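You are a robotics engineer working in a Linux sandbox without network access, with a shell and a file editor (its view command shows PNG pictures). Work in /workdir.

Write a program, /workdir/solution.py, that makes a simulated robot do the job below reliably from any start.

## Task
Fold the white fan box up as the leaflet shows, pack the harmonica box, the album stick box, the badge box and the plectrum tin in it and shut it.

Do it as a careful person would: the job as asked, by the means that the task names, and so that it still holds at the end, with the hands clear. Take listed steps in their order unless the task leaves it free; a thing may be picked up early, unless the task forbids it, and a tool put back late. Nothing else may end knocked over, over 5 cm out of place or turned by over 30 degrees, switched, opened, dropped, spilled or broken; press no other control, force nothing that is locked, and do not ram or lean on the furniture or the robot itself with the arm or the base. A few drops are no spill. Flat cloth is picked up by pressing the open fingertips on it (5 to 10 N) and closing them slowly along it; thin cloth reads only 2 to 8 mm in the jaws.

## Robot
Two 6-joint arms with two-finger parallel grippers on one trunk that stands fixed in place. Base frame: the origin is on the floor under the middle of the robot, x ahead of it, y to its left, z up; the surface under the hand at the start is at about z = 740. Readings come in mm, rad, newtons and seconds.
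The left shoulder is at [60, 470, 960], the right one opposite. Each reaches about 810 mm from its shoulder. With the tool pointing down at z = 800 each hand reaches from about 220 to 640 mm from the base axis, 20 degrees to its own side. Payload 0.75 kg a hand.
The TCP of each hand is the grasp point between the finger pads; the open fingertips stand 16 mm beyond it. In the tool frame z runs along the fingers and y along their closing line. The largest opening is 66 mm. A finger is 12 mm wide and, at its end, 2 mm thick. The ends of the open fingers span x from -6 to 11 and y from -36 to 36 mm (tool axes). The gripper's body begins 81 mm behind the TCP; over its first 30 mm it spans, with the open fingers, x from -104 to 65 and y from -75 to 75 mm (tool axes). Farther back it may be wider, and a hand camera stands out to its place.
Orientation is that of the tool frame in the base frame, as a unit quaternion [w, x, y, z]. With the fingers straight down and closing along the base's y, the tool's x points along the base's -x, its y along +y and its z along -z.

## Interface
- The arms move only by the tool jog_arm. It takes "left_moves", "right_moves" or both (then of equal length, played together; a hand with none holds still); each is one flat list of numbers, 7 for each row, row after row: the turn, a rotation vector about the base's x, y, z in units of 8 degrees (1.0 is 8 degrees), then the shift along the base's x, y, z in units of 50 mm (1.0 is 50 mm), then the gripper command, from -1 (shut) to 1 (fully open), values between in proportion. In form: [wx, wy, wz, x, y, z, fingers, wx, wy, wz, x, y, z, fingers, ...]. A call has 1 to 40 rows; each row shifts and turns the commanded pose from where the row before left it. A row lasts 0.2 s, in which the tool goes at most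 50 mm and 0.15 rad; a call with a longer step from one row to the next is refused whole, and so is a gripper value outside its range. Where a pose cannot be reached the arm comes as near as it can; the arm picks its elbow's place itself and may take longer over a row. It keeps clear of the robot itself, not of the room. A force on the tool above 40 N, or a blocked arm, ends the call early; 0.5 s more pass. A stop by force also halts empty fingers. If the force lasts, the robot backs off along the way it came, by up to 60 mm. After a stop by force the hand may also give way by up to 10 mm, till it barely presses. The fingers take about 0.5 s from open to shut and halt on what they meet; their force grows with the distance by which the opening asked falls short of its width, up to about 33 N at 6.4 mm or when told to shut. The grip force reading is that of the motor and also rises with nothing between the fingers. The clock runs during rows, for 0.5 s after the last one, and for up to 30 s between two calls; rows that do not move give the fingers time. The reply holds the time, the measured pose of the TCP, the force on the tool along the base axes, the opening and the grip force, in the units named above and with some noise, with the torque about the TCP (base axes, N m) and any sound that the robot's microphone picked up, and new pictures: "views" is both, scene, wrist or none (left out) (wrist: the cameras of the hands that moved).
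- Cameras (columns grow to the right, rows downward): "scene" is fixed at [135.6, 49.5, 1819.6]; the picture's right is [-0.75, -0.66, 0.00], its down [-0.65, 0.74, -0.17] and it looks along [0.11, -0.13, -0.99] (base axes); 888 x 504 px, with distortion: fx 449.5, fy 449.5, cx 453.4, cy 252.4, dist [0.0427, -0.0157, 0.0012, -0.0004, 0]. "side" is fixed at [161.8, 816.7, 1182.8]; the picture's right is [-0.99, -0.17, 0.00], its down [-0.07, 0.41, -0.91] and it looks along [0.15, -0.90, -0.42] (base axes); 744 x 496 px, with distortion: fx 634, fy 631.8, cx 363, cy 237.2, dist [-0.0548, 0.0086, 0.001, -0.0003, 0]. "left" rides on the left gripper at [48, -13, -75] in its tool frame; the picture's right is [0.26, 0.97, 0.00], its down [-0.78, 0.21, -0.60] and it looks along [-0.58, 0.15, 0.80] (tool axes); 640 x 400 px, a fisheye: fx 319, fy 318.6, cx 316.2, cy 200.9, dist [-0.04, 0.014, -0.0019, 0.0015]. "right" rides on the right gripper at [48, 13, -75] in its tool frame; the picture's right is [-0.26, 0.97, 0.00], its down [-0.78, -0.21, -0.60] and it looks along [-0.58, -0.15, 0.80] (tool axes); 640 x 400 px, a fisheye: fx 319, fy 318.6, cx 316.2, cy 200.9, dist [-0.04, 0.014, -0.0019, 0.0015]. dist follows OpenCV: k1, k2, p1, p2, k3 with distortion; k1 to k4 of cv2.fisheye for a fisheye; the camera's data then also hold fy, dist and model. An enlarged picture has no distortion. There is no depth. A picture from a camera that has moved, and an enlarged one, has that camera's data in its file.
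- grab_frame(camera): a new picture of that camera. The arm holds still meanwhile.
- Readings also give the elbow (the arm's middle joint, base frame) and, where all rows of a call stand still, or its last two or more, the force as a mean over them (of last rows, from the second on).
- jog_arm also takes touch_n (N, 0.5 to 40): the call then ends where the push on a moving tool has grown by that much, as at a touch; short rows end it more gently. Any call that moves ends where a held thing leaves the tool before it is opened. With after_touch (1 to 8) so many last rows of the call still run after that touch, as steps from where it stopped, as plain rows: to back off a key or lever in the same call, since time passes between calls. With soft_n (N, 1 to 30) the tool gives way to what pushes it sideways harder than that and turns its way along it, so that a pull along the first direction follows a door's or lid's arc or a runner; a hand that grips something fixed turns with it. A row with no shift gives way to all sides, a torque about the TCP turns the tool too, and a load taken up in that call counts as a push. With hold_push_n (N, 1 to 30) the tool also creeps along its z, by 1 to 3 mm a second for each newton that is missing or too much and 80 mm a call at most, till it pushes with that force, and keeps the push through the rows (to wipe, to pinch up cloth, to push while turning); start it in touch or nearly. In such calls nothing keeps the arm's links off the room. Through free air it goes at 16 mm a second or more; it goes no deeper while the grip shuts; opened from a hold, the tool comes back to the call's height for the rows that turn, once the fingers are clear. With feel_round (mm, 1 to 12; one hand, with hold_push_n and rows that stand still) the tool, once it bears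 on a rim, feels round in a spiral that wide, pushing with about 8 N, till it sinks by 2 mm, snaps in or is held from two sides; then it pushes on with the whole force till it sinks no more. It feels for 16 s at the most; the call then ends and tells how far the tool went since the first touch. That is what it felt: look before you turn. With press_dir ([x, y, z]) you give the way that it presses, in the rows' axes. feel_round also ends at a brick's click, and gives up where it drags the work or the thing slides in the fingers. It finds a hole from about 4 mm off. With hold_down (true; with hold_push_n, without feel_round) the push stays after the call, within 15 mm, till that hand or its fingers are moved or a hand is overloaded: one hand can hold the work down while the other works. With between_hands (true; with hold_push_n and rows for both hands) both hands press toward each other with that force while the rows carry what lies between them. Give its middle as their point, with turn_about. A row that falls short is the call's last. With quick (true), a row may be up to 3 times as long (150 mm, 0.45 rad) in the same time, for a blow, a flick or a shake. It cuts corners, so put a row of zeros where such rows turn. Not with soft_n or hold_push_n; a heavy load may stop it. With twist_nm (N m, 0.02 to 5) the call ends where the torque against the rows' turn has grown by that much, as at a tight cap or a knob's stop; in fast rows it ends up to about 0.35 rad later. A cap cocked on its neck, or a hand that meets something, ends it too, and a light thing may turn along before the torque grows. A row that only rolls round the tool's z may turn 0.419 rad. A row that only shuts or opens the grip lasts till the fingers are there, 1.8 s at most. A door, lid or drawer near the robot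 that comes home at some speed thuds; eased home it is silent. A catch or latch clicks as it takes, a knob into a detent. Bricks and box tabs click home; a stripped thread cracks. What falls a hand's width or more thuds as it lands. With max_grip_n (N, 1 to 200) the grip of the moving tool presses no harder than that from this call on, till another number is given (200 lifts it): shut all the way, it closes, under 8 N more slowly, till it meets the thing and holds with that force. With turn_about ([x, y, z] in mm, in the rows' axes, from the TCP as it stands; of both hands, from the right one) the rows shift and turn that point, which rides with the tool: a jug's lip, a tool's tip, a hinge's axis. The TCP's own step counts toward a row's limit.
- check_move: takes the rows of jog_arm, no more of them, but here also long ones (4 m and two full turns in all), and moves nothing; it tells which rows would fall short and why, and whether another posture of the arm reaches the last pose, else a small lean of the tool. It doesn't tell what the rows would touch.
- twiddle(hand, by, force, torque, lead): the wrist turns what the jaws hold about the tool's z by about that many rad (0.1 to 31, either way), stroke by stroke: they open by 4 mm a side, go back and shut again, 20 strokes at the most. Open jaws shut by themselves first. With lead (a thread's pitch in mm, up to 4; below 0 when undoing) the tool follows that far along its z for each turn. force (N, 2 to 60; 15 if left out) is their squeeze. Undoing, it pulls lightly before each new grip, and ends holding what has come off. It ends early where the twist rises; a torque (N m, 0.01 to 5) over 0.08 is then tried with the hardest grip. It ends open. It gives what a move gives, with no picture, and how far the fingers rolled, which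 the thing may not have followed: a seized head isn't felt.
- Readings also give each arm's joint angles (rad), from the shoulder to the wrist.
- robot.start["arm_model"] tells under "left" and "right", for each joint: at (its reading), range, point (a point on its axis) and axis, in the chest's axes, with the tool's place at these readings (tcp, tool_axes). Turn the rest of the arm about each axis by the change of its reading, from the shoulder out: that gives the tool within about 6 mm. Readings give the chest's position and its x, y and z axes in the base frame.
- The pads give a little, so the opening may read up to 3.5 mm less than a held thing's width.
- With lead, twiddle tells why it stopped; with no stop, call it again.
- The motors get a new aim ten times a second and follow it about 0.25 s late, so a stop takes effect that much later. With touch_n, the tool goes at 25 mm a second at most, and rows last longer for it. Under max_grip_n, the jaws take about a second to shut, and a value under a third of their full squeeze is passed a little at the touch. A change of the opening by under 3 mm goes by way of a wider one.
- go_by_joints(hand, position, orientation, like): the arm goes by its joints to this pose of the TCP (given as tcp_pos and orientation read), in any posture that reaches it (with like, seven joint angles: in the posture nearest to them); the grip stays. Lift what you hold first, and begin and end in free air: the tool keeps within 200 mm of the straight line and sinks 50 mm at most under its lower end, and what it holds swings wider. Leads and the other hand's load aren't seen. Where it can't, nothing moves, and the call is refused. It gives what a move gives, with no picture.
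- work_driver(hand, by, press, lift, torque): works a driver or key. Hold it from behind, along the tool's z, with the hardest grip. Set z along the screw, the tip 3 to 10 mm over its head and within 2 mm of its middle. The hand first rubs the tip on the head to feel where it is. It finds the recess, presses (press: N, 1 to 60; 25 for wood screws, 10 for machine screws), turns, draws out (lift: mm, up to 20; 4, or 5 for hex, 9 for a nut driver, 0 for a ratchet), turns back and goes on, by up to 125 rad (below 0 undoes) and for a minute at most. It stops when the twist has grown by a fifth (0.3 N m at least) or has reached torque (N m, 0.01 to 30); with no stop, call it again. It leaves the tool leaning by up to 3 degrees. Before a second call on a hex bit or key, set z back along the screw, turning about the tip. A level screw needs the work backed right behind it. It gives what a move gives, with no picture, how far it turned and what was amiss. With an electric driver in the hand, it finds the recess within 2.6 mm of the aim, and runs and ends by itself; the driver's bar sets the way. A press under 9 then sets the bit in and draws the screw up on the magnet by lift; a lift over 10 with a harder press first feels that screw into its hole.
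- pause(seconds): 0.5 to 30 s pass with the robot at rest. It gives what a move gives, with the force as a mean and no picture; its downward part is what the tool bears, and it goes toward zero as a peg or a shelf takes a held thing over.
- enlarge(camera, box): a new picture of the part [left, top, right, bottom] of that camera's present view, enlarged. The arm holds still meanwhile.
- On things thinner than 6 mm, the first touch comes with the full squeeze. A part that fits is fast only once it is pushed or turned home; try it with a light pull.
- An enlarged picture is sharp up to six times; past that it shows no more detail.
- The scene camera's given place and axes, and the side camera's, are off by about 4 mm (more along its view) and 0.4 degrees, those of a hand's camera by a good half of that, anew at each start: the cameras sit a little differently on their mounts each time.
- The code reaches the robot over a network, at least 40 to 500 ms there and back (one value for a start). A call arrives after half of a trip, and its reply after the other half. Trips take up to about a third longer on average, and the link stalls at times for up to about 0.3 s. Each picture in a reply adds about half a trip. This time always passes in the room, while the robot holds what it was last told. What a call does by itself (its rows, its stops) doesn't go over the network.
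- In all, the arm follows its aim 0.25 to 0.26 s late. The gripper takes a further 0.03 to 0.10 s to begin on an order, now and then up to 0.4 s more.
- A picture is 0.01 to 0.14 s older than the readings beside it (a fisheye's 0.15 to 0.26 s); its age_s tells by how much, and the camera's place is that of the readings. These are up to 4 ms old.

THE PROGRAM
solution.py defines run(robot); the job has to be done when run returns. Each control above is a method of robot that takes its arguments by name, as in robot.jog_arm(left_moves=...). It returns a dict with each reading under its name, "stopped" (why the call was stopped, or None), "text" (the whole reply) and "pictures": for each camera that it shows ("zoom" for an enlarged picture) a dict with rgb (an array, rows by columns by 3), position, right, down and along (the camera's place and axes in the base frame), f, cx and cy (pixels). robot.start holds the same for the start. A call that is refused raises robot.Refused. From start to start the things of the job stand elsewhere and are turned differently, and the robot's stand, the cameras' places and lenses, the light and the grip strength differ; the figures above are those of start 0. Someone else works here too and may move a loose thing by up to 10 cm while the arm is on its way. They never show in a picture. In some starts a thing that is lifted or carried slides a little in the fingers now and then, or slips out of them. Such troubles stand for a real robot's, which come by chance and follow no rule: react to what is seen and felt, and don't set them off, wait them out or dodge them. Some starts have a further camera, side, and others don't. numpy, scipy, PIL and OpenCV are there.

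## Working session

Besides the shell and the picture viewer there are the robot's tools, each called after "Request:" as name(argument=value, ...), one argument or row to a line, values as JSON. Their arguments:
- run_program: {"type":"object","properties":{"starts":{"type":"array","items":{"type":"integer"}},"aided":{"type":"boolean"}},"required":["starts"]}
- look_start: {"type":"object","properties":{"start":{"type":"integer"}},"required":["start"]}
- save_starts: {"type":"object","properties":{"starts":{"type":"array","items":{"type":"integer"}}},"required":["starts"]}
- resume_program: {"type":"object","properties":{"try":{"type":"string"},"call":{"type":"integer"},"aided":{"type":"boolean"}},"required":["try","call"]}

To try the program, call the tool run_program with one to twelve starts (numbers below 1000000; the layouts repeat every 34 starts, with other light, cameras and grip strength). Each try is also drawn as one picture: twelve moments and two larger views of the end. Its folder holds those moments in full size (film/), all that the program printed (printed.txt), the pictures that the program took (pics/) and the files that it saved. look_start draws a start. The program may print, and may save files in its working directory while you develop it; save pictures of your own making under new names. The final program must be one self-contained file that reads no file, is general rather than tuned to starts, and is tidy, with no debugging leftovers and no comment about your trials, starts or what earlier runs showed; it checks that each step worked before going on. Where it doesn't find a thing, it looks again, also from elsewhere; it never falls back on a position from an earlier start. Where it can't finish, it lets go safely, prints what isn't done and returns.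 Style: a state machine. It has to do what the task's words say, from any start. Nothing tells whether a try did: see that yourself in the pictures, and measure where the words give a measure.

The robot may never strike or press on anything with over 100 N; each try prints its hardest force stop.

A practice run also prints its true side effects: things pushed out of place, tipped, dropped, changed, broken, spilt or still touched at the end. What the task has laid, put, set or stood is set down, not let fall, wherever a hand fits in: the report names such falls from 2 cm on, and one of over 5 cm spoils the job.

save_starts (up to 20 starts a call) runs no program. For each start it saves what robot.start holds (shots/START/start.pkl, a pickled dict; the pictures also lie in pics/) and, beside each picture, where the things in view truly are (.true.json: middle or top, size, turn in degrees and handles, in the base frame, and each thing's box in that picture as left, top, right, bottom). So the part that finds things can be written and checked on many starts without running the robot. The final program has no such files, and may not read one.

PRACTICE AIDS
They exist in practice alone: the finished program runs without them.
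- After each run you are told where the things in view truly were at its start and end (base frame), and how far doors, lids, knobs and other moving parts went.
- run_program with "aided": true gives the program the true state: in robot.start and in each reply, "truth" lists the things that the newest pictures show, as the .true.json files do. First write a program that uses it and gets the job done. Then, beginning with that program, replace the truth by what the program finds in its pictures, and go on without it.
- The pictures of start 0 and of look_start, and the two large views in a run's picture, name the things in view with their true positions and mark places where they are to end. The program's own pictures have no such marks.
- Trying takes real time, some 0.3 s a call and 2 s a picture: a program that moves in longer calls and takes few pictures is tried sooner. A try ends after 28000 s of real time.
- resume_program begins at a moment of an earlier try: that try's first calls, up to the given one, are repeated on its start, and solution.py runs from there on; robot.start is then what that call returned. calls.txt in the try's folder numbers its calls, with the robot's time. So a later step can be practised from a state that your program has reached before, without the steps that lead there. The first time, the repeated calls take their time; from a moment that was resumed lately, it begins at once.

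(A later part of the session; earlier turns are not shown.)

View /tmp/s.png

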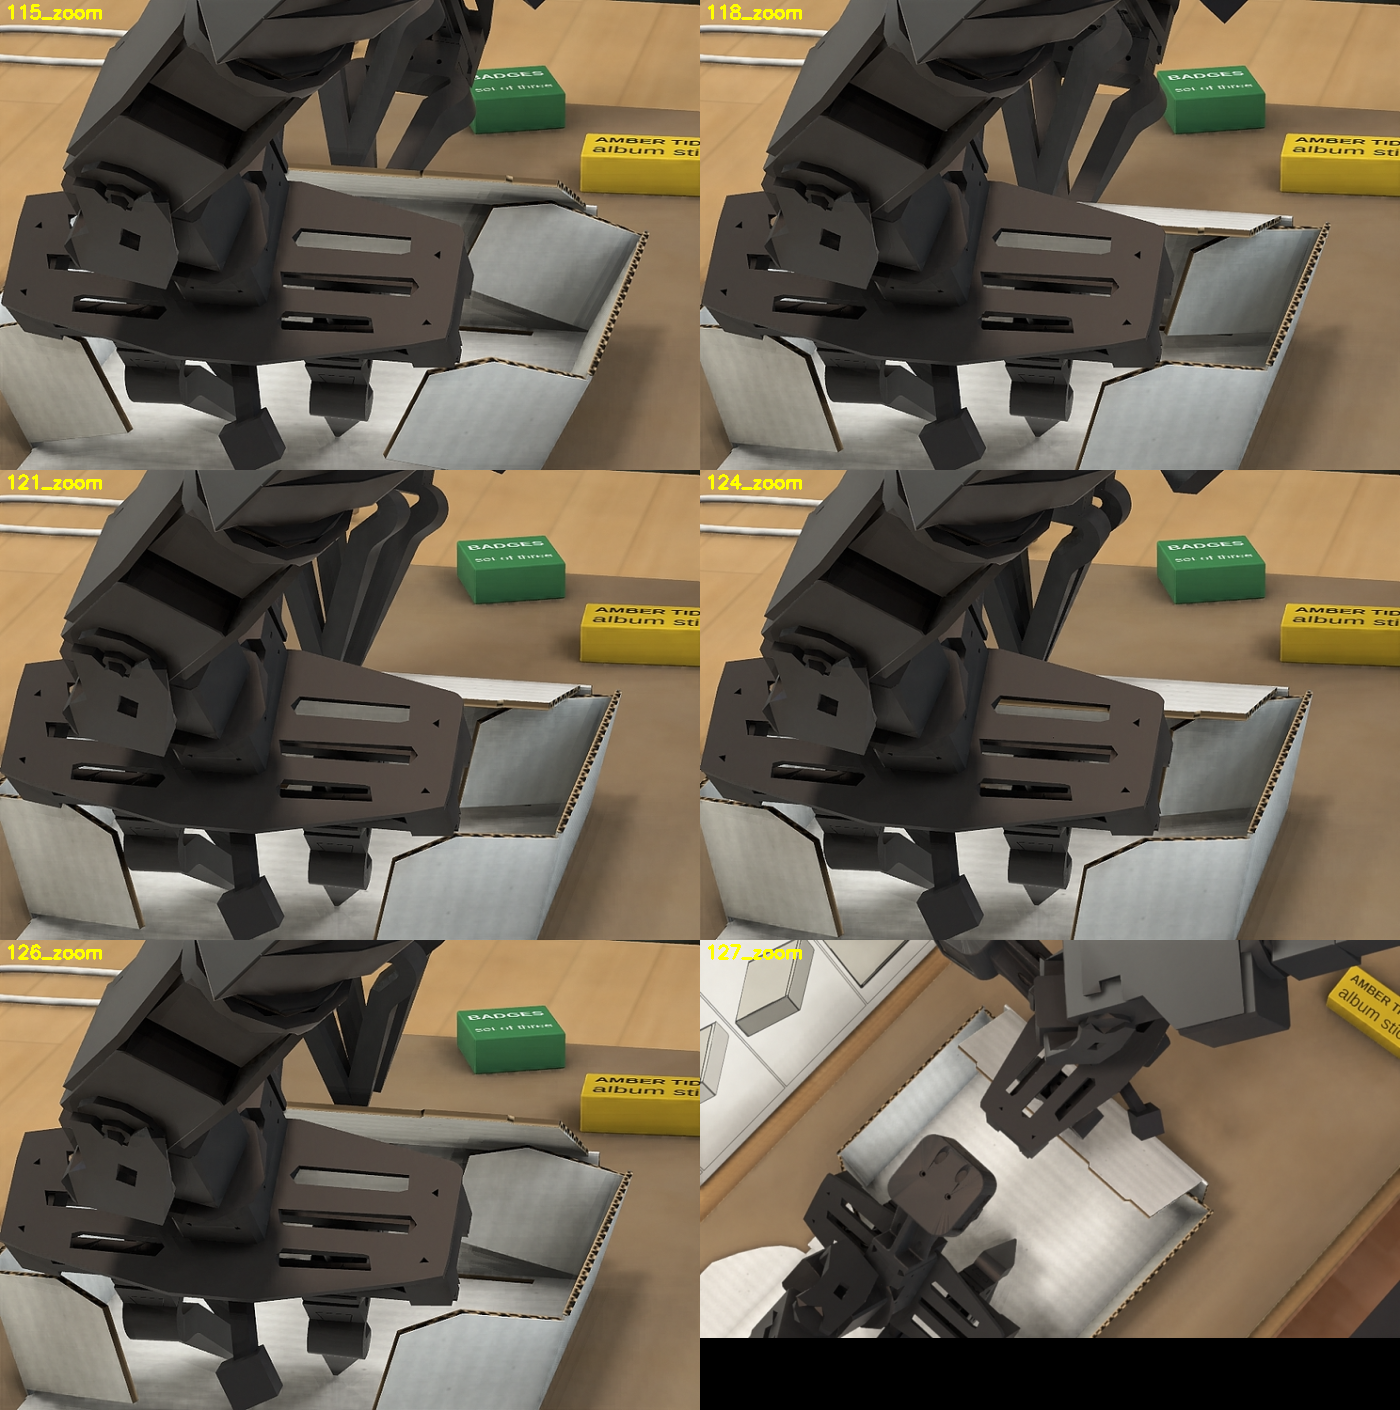

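```bash
cd /workdir; ls; ls dev tools; wc -l dev/*.py
```

```text
dev
pics
runs
shots
solution.py
start0
tools
dev:
e1.py
e10.py
e11.py
e12.py
e13.py
e14.py
e15.py
e16.py
e17.py
e18.py
e19.py
e2.py
e3.py
e4.py
e5.py
e6.py
e7.py
e8.py
e9.py
f1.py
lib0.py
lib1.py
lib2.py
model.py

tools:
mk.py
rect.py
sheet.py
   22 dev/e1.py
   11 dev/e10.py
   16 dev/e11.py
    9 dev/e12.py
   16 dev/e13.py
   15 dev/e14.py
    5 dev/e15.py
    8 dev/e16.py
    5 dev/e17.py
    5 dev/e18.py
   14 dev/e19.py
   19 dev/e2.py
   13 dev/e3.py
   19 dev/e4.py
   12 dev/e5.py
   10 dev/e6.py
   24 dev/e7.py
   23 dev/e8.py
   20 dev/e9.py
  103 dev/f1.py
   82 dev/lib0.py
  121 dev/lib1.py
  150 dev/lib2.py
   28 dev/model.py
  750 total
```

```bash
cd /workdir; cat dev/lib2.py; cat dev/f1.py; cat dev/e18.py
```

```text
import numpy as np, cv2, time, pickle
from scipy.spatial.transform import Rotation as Rot
np.set_printoptions(precision=1,suppress=True,linewidth=160)
A=lambda *v: np.array(v,float)
def unit(v): v=np.asarray(v,float); return v/np.linalg.norm(v)
def rv(v):
    a=np.linalg.norm(v)
    if a<1e-12: return np.eye(3)
    x,y,z=np.asarray(v)/a; K=np.array([[0,-z,y],[z,0,-x],[-y,x,0]])
    return np.eye(3)+np.sin(a)*K+(1-np.cos(a))*K@K
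def logR(R): return Rot.from_matrix(R).as_rotvec()
def q2R(q): return Rot.from_quat([q[1],q[2],q[3],q[0]]).as_matrix()
def R2q(R): q=Rot.from_matrix(R).as_quat(); return [float(q[3]),float(q[0]),float(q[1]),float(q[2])]
def tool(az,tilt,roll=0):
    a,t,r=np.radians([az,tilt,roll])
    return rv([0,0,a])@rv([0,-t,0])@np.diag([-1.,1,-1])@rv([0,0,r])
TIP=16.0
JI=[0,1,3,4,5,6]
class Kin:
    def __init__(s,m,chest):
        s.at=np.array(m['at'])[JI]; s.ax=np.array([unit(m['axis'][i]) for i in JI]); s.pt=np.array(m['point'])[JI]+chest
        s.R0=Rot.from_matrix(np.array(m['tool_axes']).T).as_matrix(); s.p0=np.array(m['tcp'])+chest+TIP*s.R0[:,2]; s.lim=np.array(m['range'])[JI]
    def fk(s,q,full=False):
        R=np.eye(3); t=np.zeros(3); ax=np.empty((6,3)); pt=np.empty((6,3))
        for i in range(6):
            ax[i]=R@s.ax[i]; pt[i]=R@s.pt[i]+t
            r=rv(s.ax[i]*(q[i]-s.at[i])); t=t+R@(s.pt[i]-r@s.pt[i]); R=R@r
        p=R@s.p0+t
        return (p,R@s.R0,np.vstack([np.cross(ax,p-pt).T,ax.T]),pt) if full else (p,R@s.R0)
    def ik(s,p,R,q,n=30):
        S,E,C=s.pt[[1,2,4]]; a,b=np.linalg.norm(E-S),np.linalg.norm(C-E)
        def polar(w):
            r=min(np.linalg.norm(w),a+b-.1); u=np.arccos(w[2]/np.linalg.norm(w))-np.arccos((a*a+r*r-b*b)/(2*a*r))
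            return A(np.arctan2(w[1],w[0])*s.ax[0,2],u,np.pi-np.arccos((a*a+b*b-r*r)/(2*a*b)))
        q=np.array(q,float); w=p+R@s.R0.T@(C-s.p0)-S; q[:3]=s.at[:3]+polar(w)-polar(C-S)
        for i in range(40):
            if q[1]<s.lim[1,1]-.01: break
            w[:2]*=.997; q[:3]=s.at[:3]+polar(w)-polar(C-S)
        for i in range(n):
            p1,R1,J,_=s.fk(q,True); e=logR(R@R1.T)
            if np.linalg.norm(e)<1e-5: break
            J=J[3:,3:]; d=np.linalg.solve(J.T@J+1e-4*np.eye(3),J.T@e); q[3:]=np.clip(q[3:]+d*min(1,.5/abs(d).max()),s.lim[3:,0],s.lim[3:,1])
        return q,np.linalg.norm(p-p1)+200*np.linalg.norm(e)

STIFF=A(90,320,220,80,100,15)
def gravity(J,pt,p,R):
    ms=[(.8,(pt[1]+pt[2])/2,1),(.9,(pt[2]+pt[4])/2,3),(.9,pt[4]*.6+p*.4-8*R[:,0],5)]
    return np.array([sum(J[3:,i]@np.cross((m[1]-pt[i])/1000,A(0,0,-9.8*m[0])) for m in ms if m[2]>=i) for i in range(6)])
class Arm:
    def __init__(s,h,kin,dq):
        s.h=h; s.kin=kin; s.dq=np.radians(dq); s.c=np.zeros(6); s.s=np.zeros(6); s.F=np.zeros(3)
    def aim(s,q,F):
        p,R,J,pt=s.kin.fk(q,True); g=gravity(J,pt,p,R)
        v=q+J[:3].T@F/1000/STIFF
        play=(A(5,5.2,8.5,2.5,2.8,7.5)+A(0,.85,0,0,0,0)*abs(g))/1000
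        sag=(A(-.7,3.5,7,1,.7,-2)+A(0,2,0,6,9,0)*g)/1000
        return v,play,sag,J
    def step(s,q,F,firm=None):
        v,play,sag,J=s.aim(q,F)
        s.s=np.clip(s.s+(v-s.v)/.001 if firm is None else np.sign(J[:3].T@firm)+(q-s.q)/.002,-1,1); s.v=v; s.q=q
        return v-s.dq-sag-s.c+s.s*play
def W(p=None,R=None,g=None,F=None,v=None,firm=None): return dict(p=p,R=R,g=g,F=F,v=v,firm=firm)
class Bot:
    O=np.zeros(3)
    def __init__(s,robot,dq,mem=None):
        s.r=robot; s.last=robot.start; s.truth={}; s.log=[]; s.n=0; s.cams=CAMS0
        s.take(robot.start)
        s.a={h:Arm(h,Kin(AM0[h],A(0,0,960)),dq[h]) for h in('left','right')}
        for h,a in s.a.items():
            s.sync(h); a.g=float(np.clip(s.last[h+'_gripper_width']/33-1,-1,1))
            if a.g>.97: a.g=1.
            if a.g<-.9: a.g=-1.
        if mem:
            for h,a in s.a.items(): a.__dict__.update({k:np.array(v) for k,v in mem[h].items()}); a.g=float(a.g)
            s.n=mem['n']; s.O=np.array(mem['O'])
    def mem(s): return {'n':s.n,'O':s.O.tolist(),**{h:{k:np.asarray(getattr(a,k)).tolist() for k in('c','s','F','p','R','g','q','u','v')} for h,a in s.a.items()}}
    def take(s,r):
        s.last={**s.last,**r}
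        for x in r.get('truth') or []: s.truth[x['name'].replace('white fan box ','')]=x
    def done(s,r):
        s.n+=1; s.take(r); s.log.append(dict(n=s.n,r={k:v for k,v in r.items() if k not in('pictures','truth')},mem=s.mem()))
        snd=[l for l in r['text'].split('\n') if l and not l.startswith(('stops so far','left_','right_','chest','time_s','truth','left joints','right joints')) and 'cx and cy' not in l and l!='taken']
        if snd: print('  ',s.n,snd)
    def q(s,h):
        R=q2R(s.last[h+'_orientation']); q=np.array(s.last[h+'_joint angles'])[JI]
        return s.a[h].kin.ik(np.array(s.last[h+'_tcp_pos'])+TIP*R[:,2],R,q,4)[0]+s.a[h].dq
    def pose(s,h): return s.a[h].kin.fk(s.q(h))
    def tip(s,h): return s.pose(h)[0]
    def F(s,h): return np.array(s.last[h+'_wrist_force'])
    def sync(s,h):
        a=s.a[h]; a.q=s.q(h); a.p,a.R=a.kin.fk(a.q); a.F=np.zeros(3); a.s=np.zeros(6); a.v=a.q.copy(); a.u=a.step(a.q,a.F)
    def anchor(s,h,p,R):
        a=s.a[h]; q,e=a.kin.ik(p,R,a.q,60); a.F=np.zeros(3); a.c=np.zeros(6); u=a.step(q,a.F); p1,R1=a.kin.fk(u)
        r=s.r.go_by_joints(hand=h,position=[float(x) for x in p1-TIP*R1[:,2]],orientation=R2q(R1),like=[float(x) for x in np.insert(u,2,0)])
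        a.p,a.R,a.q,a.u=p,R,q,u; s.done(r)
    def rows(s,h,way,v,w):
        a=s.a[h]; p,R,g,F,q=a.p,a.R,a.g,a.F,a.q; out=[]
        for x in way:
            p1,R1,g1,F1,vv=[o if x[k] is None else x[k] for k,o in(('p',p),('R',R),('g',g),('F',F),('v',v))]
            d=logR(R1@R.T); n=max(1,int(np.ceil(max(np.linalg.norm(p1-p)/vv,np.linalg.norm(d)/w,np.linalg.norm(F1-F)/8)-1e-6)))
            for i in range(1,n+1):
                t=i/n; pp,RR=p+(p1-p)*t,rv(d*t)@R; q,e=a.kin.ik(pp,RR,q)
                if e>2: print('  IK',h,pp-s.O,round(e,1),q)
                out.append((pp,RR,g+(g1-g)*t,F+(F1-F)*t,q,x['firm']))
            p,R,g,F=p1,R1,g1,F1
        return out
    def move(s,left=None,right=None,v=33,w=.115,rest=0,views=None,learn=0,**kw):
        P={h:s.rows(h,x,v,w) for h,x in(('left',left),('right',right)) if x}
        n=max(len(x) for x in P.values())+rest
        for h in P: P[h]+= [P[h][-1]]*(n-len(P[h]))
        for i in range(0,n,40):
            args={}
            for h in P:
                a=s.a[h]; p,R=a.kin.fk(a.u); m=[]
                for a.p,a.R,a.g,a.F,q,firm in P[h][i:i+40]:
                    a.u=a.step(q,a.F,firm); p1,R1=a.kin.fk(a.u)
                    m+=[*(logR(R1@R.T)/np.radians(8)),*((p1-TIP*R1[:,2]-p+TIP*R[:,2])/50),a.g]; p,R=p1,R1
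                args[h+'_moves']=[float(x) for x in m]
                m=np.reshape(m,(-1,7))
                if np.linalg.norm(m[:,:3],axis=1).max()>1.07 or np.linalg.norm(m[:,3:6],axis=1).max()>.995: args['quick']=True
            if views and i+40>=n: args['views']=views
            r=s.r.jog_arm(**args,**kw); s.done(r)
            if r['stopped']:
                print('  STOP',r['stopped'])
                for h in P: s.sync(h)
                break
        if learn:
            for h in P: s.a[h].c+=learn*(s.q(h)-s.a[h].q)
        return r
    def go(s,h,*way,**kw): return s.move(**{h:list(way)},**kw)
    def by(s,h,d,g=None,F=None,**kw): return s.go(h,W(s.a[h].p+np.asarray(d,float),None,g,F),**kw)
    def show(s,h,tag='',f=0):
        p,R=s.pose(h)
        print(f'[{s.n}] {tag} {h[0]} tip',p+f*R[:,1]-s.O,'err',p-s.a[h].p,'F',s.F(h),'w',s.last[h+'_gripper_width'],'t',s.last['time_s'])
    def grab(s,c):
        r=s.r.grab_frame(camera=c); s.done(r); return r['pictures'][c]
    def zoom(s,c,P,half):
        cam=s.cams[c]
        R=np.array([cam['right'],cam['down'],cam['along']]); p=R@(np.asarray(P)-cam['position'])
        u,v=p[0]/p[2]*cam['f']+cam['cx'],p[1]/p[2]*cam['f']+cam['cy']; k=half/p[2]*cam['f']; H,W=cam['shape']
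        r=s.r.enlarge(camera=c,box=[int(max(0,u-k*W/H)),int(max(0,v-k)),int(min(W,u+k*W/H)),int(min(H,v+k))]); s.done(r); return r['pictures']['zoom']
    def state(s,tag=''):
        b=s.truth['white fan box']
        print(f'[{s.n}] {tag} box',np.array(b['centre'])-s.O,b['yaw'],b.get('tilt'),{''.join(w[0] for w in k.split()):int(t['now']) for k,t in s.truth.items() if 'now' in t and abs(t['now'])>=1})
    def save(s): pickle.dump(s.log,open('log.pkl','wb'))
DQ0={'right':[-1.09,.62,-.95,1.3,2.34,-2.52],'left':[-1.01,-.33,.5,2.67,.22,.17]}
CAMS0={'scene': {'position': [135.6, 49.5, 1819.6], 'right': [-0.7502, -0.6612, 0.0], 'down': [-0.6518, 0.7395, -0.1682], 'along': [0.1112, -0.1262, -0.9857], 'f': 449.5, 'cx': 453.4, 'cy': 252.4, 'shape': (504, 888)}, 'side': {'position': [161.8, 816.7, 1182.8], 'right': [-0.986, -0.1667, 0.0], 'down': [-0.0698, 0.413, -0.9081], 'along': [0.1514, -0.8954, -0.4188], 'f': 634.0, 'cx': 363.0, 'cy': 237.2, 'shape': (496, 744)}}
AM0={'left': {'at': [0.98943, 0.68452, 0.0, 0.8985, 0.00209, 1.58406, 0.98402], 'range': [[-3.05433, 3.05433], [-1.81514, 1.22173], [0.0, 0.0], [0.03491, 3.10669], [-3.05433, 3.05433], [-1.8326, 2.19911], [-3.05433, 3.05433]], 'point': [[60.0, 470.0, -48.0], [60.0, 470.0, 0.0], [60.0, 470.0, 0.0], [189.5, 272.9, 194.8], [299.3, 105.8, 192.3], [354.3, 22.2, 191.1], [352.6, 24.3, 86.4]], 'axis': [[0.0, 0.0, -1.0], [0.8357, 0.5492, 0.0], [0.0, 0.0, 0.0], [0.8357, 0.5492, 0.0], [-0.5492, 0.8356, 0.0123], [0.8357, 0.5492, -0.0021], [0.0157, -0.0202, 0.9997]], 'slides': [False, False, False, False, False, False, False], 'tcp': [351.2, 26.3, -8.6], 'tool_axes': [[-0.9999, 0.0044, 0.015], [0.0047, 0.9998, 0.0201], [-0.0149, 0.0202, -0.9997]]}, 'right': {'at': [0.33161, 0.03229, 0.0, 1.45299, 0.00122, 1.67377, 0.32917], 'range':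 [[-3.05433, 3.05433], [-1.81514, 1.22173], [0.0, 0.0], [0.03491, 3.10669], [-3.05433, 3.05433], [-1.8326, 2.19911], [-3.05433, 3.05433]], 'point': [[60.0, -470.0, -48.1], [60.0, -470.0, 0.0], [60.0, -470.0, 0.0], [125.4, -447.5, 297.9], [313.8, -382.6, 315.0], [408.0, -350.1, 323.6], [406.3, -350.6, 218.8]], 'axis': [[0.0, 0.0, 1.0], [-0.3256, 0.9455, 0.0], [0.0, 0.0, 0.0], [-0.3256, 0.9455, 0.0], [0.942, 0.3245, 0.0854], [-0.3258, 0.9455, 0.0013], [-0.0169, -0.0045, -0.9998]], 'slides': [False, False, False, False, False, False, False], 'tcp': [404.7, -351.0, 123.8], 'tool_axes': [[-0.9999, -0.0018, 0.0161], [-0.0019, 1.0, -0.0044], [-0.0161, -0.0045, -0.9999]]}}
def boxf(b):
    t=b.truth['white fan box']; c=A(*t['centre'][:2],749); R=rv([0,0,np.radians(t['yaw'])]); return lambda *p: c+R@A(*p)
X,Y,Z=np.eye(3); NO=np.zeros(3)
def cs(a): a=np.radians(a); return np.cos(a),np.sin(a)
class Job:
    def __init__(s,b):
        s.b=b; s.see()
    def see(s,tag=None,cam='scene'):
        if tag: s.b.grab(cam); s.b.state(tag)
        t=s.b.truth['white fan box']; s.c=A(*t['centre'][:2],749); s.R=rv(Z*np.radians(t['yaw']))
    def P(s,*p): return s.c+s.R@A(*p)
    def w(s,p,R,o,by=None,F=NO,v=None,firm=None):
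        p=np.asarray(p,float)
        if by is not None: p=p+R[:,1]*np.sign(R[:,1]@by)*o/2
        return W(s.c+s.R@p,s.R@R,o/33-1,s.R@F,v,None if firm is None else s.R@firm)
    def loc(s,h,by=None):
        p,R=s.b.pose(h)
        if by is not None: p=p-R[:,1]*np.sign(R[:,1]@s.R@by)*s.b.last[h+'_gripper_width']/2
        return s.R.T@(p-s.c)
    def show(s,h,tag,by=None): print(f'[{s.b.n}]',tag,h[0],s.loc(h,by),'err',s.b.tip(h)-s.b.a[h].p,'F',s.b.F(h),'w',s.b.last[h+'_gripper_width'],'t',s.b.last['time_s'])
    def up(s,h,z=100):
        p=s.b.a[h].p; return W(A(p[0],p[1],max(p[2],749+z)),F=NO)
    def hold(s,h,p,R,N=20,z=90,o=50):
        p=np.asarray(p,float)+Z*(3+5.5*abs(R[2,0]))
        s.b.go(h,s.up(h,z),s.w(p+Z*z,R,o),s.w(p+Z*8,R,o,v=25),learn=.7)
        s.b.go(h,s.w(p,R,o,v=5),s.w(p,R,o,F=-N*Z)); s.show(h,'hold')
    def slide(s,h,d,N=22):
        p=s.b.a[h].p; d=s.R@np.asarray(d,float); F=5*unit(d)-12*Z
        s.b.go(h,W(p,F=F),W(p+d+2*unit(d),F=F,v=8),W(p+d,F=-N*Z)); s.see('slid')
    def poker(s,d,R,lean=14,yaw=8):
        z=R[:,2]/abs(R[2,2]); z=unit(z-d*(z@d)+d*np.tan(np.radians(lean))); u=-z+d*(z@d); u[2]=0
        y=rv(Z*np.radians(yaw)*np.sign(np.cross(u,d)[2]))@d*np.sign(R[:,1]@d); x=unit(np.cross(rv(np.cross(y,Z)*np.sign(y@d)*np.radians(lean))@y,z))
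        return np.array([x,np.cross(z,x),z]).T
    def touch(s,h,edge,d,R,N):
        b=s.b; x=R[:,0]*np.sign(R[2,0]); e=np.asarray(edge,float)+5.5*x
        b.go(h,s.w(e-d*7+Z*5,R,66,d,v=25),learn=.7)
        b.go(h,s.w(e-d*7,R,66,d,v=5),s.w(e-d*7,R,66,d,-8*Z),s.w(e-d*7,R,66,d,4*d-8*Z),s.w(e+d,R,66,d,4*d-8*Z,4),s.w(e+d,R,66,d,d*N-8*Z,firm=d)); s.show(h,'edge',d)
        return s.loc(h,d)
    def arc(s,p0,d,R,L,angles,N,V,v=8):
        way=[s.w(p0,R,66,d,d*N-Z,firm=d)]
        for a in angles:
            c,n=cs(a); way.append(s.w(p0+L*(d*(1-c)+Z*n),R,66,d,N*(d*c-Z*n)+V*(.43*a+6.8)/12*(d*n+Z*c),v,firm=d))
        return way
    def lift(s,h,edge,d,R,L,V=2.3,top=45,z=90,N=12):
        b=s.b; R=s.poker(d,R); e=np.asarray(edge,float); o='left' if h=='right' else 'right'
        b.move(**{h:[s.up(h,z),s.w(e-d*7+Z*z,R,66,d),s.w(e-d*7+Z*25,R,66,d)],o:[W(F=-32*Z-4*d)]})
        for k in range(4):
            p0=s.touch(h,e,d,R,10); b.go(h,*s.arc(p0,d,R,L,[np.degrees(7/L)],10,V),s.w(p0+Z*4.5,R,66,d,5*d,v=3),s.w(p0+Z*4.5-d*5,R,66,d,v=3),views='scene'); b.state('primed')
            p0=s.touch(h,e,d,R,10); b.go(h,*s.arc(p0,d,R,L,np.linspace(0,top,6)[1:],9,V),views='scene'); s.show(h,'lifted',d); b.state()
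            if (b.tip(h)-b.a[h].p)@d<7: break
            b.go(h,s.w(e-d*7+Z*40,R,66,d))
        return R,p0
    def over(s,h,hinge,d,R,L,end=135,r=38,V=2.3):
        b=s.b; H=np.asarray(hinge,float); way=[]; z0=5*abs(R[2,0])
        for a in np.arange(60,end+1,15):
            c,n=cs(a)
            p=H-d*(L*c+1.5*n)+Z*min(L*n-4,r) if a<90 else H-d*(r*c+1.5*n)+Z*(1.5+r*n-4.5*c*(a>90)*(a-90)/90+z0)
            way.append(s.w(p,R,66,d,V*2*(d*n+Z*c),v=14))
            if a in(90,135,180): b.go(h,*way,views='scene'); way=[]; s.show(h,f'over {a}',d); b.state()
    def side(s,sx):
        d=-sx*X; R,p0=s.lift('right',(sx*139.4,-42,0),d,tool(90,17),51)
        s.over('right',(sx*89,-40,0),d,R,51)
        s.b.go('right',s.w((sx*55,-40,25),R,66,d),s.w((sx*80,-40,50),R,66,d),s.w((sx*85,-40,80),R,66,d),v=20); s.see('free')
    def ear(s,h,sx,sy,end=135,r=42,o=36):
        d=-sx*X
        def at(a,dz=None):
            c,n=cs(a); R=rv(np.cross(d,Z)*np.radians(np.interp(a,[20,130],[4,-8])))@tool(-sy*90,28)
            return s.w(A(sx*(94-r*n),sy*(68.5+r*c),(np.interp(a,[20,135],[25,17]) if dz is None else 17+dz))+6*R[:,0],R,o,d)
        s.b.go(h,s.up(h,75),at(-38,63),{**at(-38),'v':22})
        s.step(h,'ear 135',*[at(a) for a in np.arange(-15,136,15)],v=14,by=d)
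        if end>135: s.step(h,f'ear {end}',*[at(a) for a in np.arange(150,end+1,15)],v=10,by=d)
        s.step(h,'ear free',*[at(a,0) for a in np.arange(end-20,end-115,-22)],at(end-115,5),at(end-115,58),v=16,by=d)
    def jaws(s,T,L,R0,x=0,F=NO,v=None):
        """fingertips T (toward -Y) and L given as (Y,z)"""
        d=np.subtract(L,T); R=rv(X*np.arctan2(d[1],d[0]))@R0
        return s.w(A(x,*(np.add(T,L)/2)),R,min(66,np.linalg.norm(d)),F=F,v=v)
    def step(s,h,tag,*way,by=None,cam='scene',**kw):
        s.b.go(h,*way,views=cam,**kw); s.show(h,tag,by); s.b.state(tag)
    def pinch(s,sx,h='right'):
        R=tool(90,28); at=lambda B,T,y,z=22,v=None: s.w(A(sx*(B+T)/2,y,z)+3*R[:,0],R,T-B,v=v)
        s.b.go(h,s.up(h,85),at(60,126,-125,85),at(60,126,-125,v=22))
        s.step(h,'ear in',at(60,126,-70,v=14),at(62,120,-45,v=14),at(76,108,-35,v=4))
        s.step(h,'pinched',at(87,95,-32,v=2),at(87,95,-32))
        s.step(h,'let go',at(76,108,-35,v=2),at(62,120,-45,v=5),at(60,126,-92,v=12),at(60,126,-95,85))
    def front(s):
        h='right'; b=s.b; d=Y; R=s.poker(d,tool(0,10)); e=A(0,-178.2,0)
        b.move(right=[s.up(h,90),s.w(e-d*7+Z*90,R,66,d),s.w(e-d*7+Z*25,R,66,d)],left=[W(F=-30*Z-3*d)])
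        p0=s.touch(h,e,d,R,10); s.step(h,'primed',*s.arc(p0,d,R,56,[8],10,1.5),s.w(p0+Z*5,R,66,d,5*d,v=3),s.w(p0+Z*5-d*5,R,66,d,v=3),by=d)
        p0=s.touch(h,e,d,R,10); s.step(h,'end up',*s.arc(p0,d,R,56,[10,20,30],9,1.5),by=d)
        x=p0[0]; at=lambda y,z,f=3,l=14,u=0,v=8: s.w((x,y,z),s.poker(d,tool(0,10),l),66,d,f*d+u*Z,v)
        s.step(h,'bend',at(-167,44,4,11,1),at(-158,54,5,6),at(-142,63,4,2,-1),at(-120,67,4,0,-1),at(-98,62,4,0,-1),by=d)
        s.step(h,'corner',at(-120,63,0,2,v=14),at(-150,52,0,10,v=14),at(-175,36,0,20,v=14),at(-165,20,0,24,v=14),at(-145,5,0,24,v=14),at(-138,1,0,24,-3),at(-114,1,5,24,-2,5),by=d)
        s.step(h,'front',*[at(-71-42*c-1.5*n,1+42*n,2.5*n,24-a/9,2.5*c) for a in(20,45,70,88) for c,n in[cs(a)]],by=d)
        s.step(h,'free',at(-100,30,0),at(-135,25,0),at(-165,35,0,v=30),at(-185,46,0,v=30),by=d)
    def erect(s,sx,h='right'):
        d=-sx*X; R=s.poker(d,tool(90,17),6,0); at=lambda x,z,v=None,f=0: s.w((sx*x,-28,z),R,66,d,f*d,v)
        s.step(h,'erect',s.up(h,110),at(128,110),at(128,36),at(110,36),at(90,38,8,2),by=d)
        s.step(h,'let go',at(106,36,4),at(120,40),at(120,110),by=d)
    def roll(s):
        h='right'; b=s.b; R0=tool(0,6); J=lambda T,L,**k: s.jaws(T,L,R0,**k)
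        b.go(h,J((-185,56),(-140,120)),J((-190,80),(-159,110)),J((-181,40),(-150,70)),learn=.7)
        for T,L,f in(((-121,44),(-90,74),0),((-95,44),(-65,74),0),((-80,38),(-48,70),1),((-75,32),(-40,63),2),((-75,28),(-37,53),2),((-75,26),(-40,40),4),((-74,24),(-48,28),4),((-73,22),(-57,23),3),((-71,22),(-63,22),3)):
            s.step(h,f'roll {T} {L}',J(T,L,v=8,F=-f*Z),by=Y)
            if L[1] in(70,53,28) or L[0]==-63: b.zoom('side',s.P(0,-60,40),90)
        s.step(h,'open',J((-80,24),(-52,24)),J((-80,70),(-52,70)),by=Y); b.zoom('side',s.P(0,-60,40),90)
def run(robot):
    b=Bot(robot,DQ0,MEM); b.grab('scene'); j=Job(b)
    j.front(); j.see('before roll')
    j.roll(); b.zoom('scene',j.P(0,-30,40),130)
    b.save()
```

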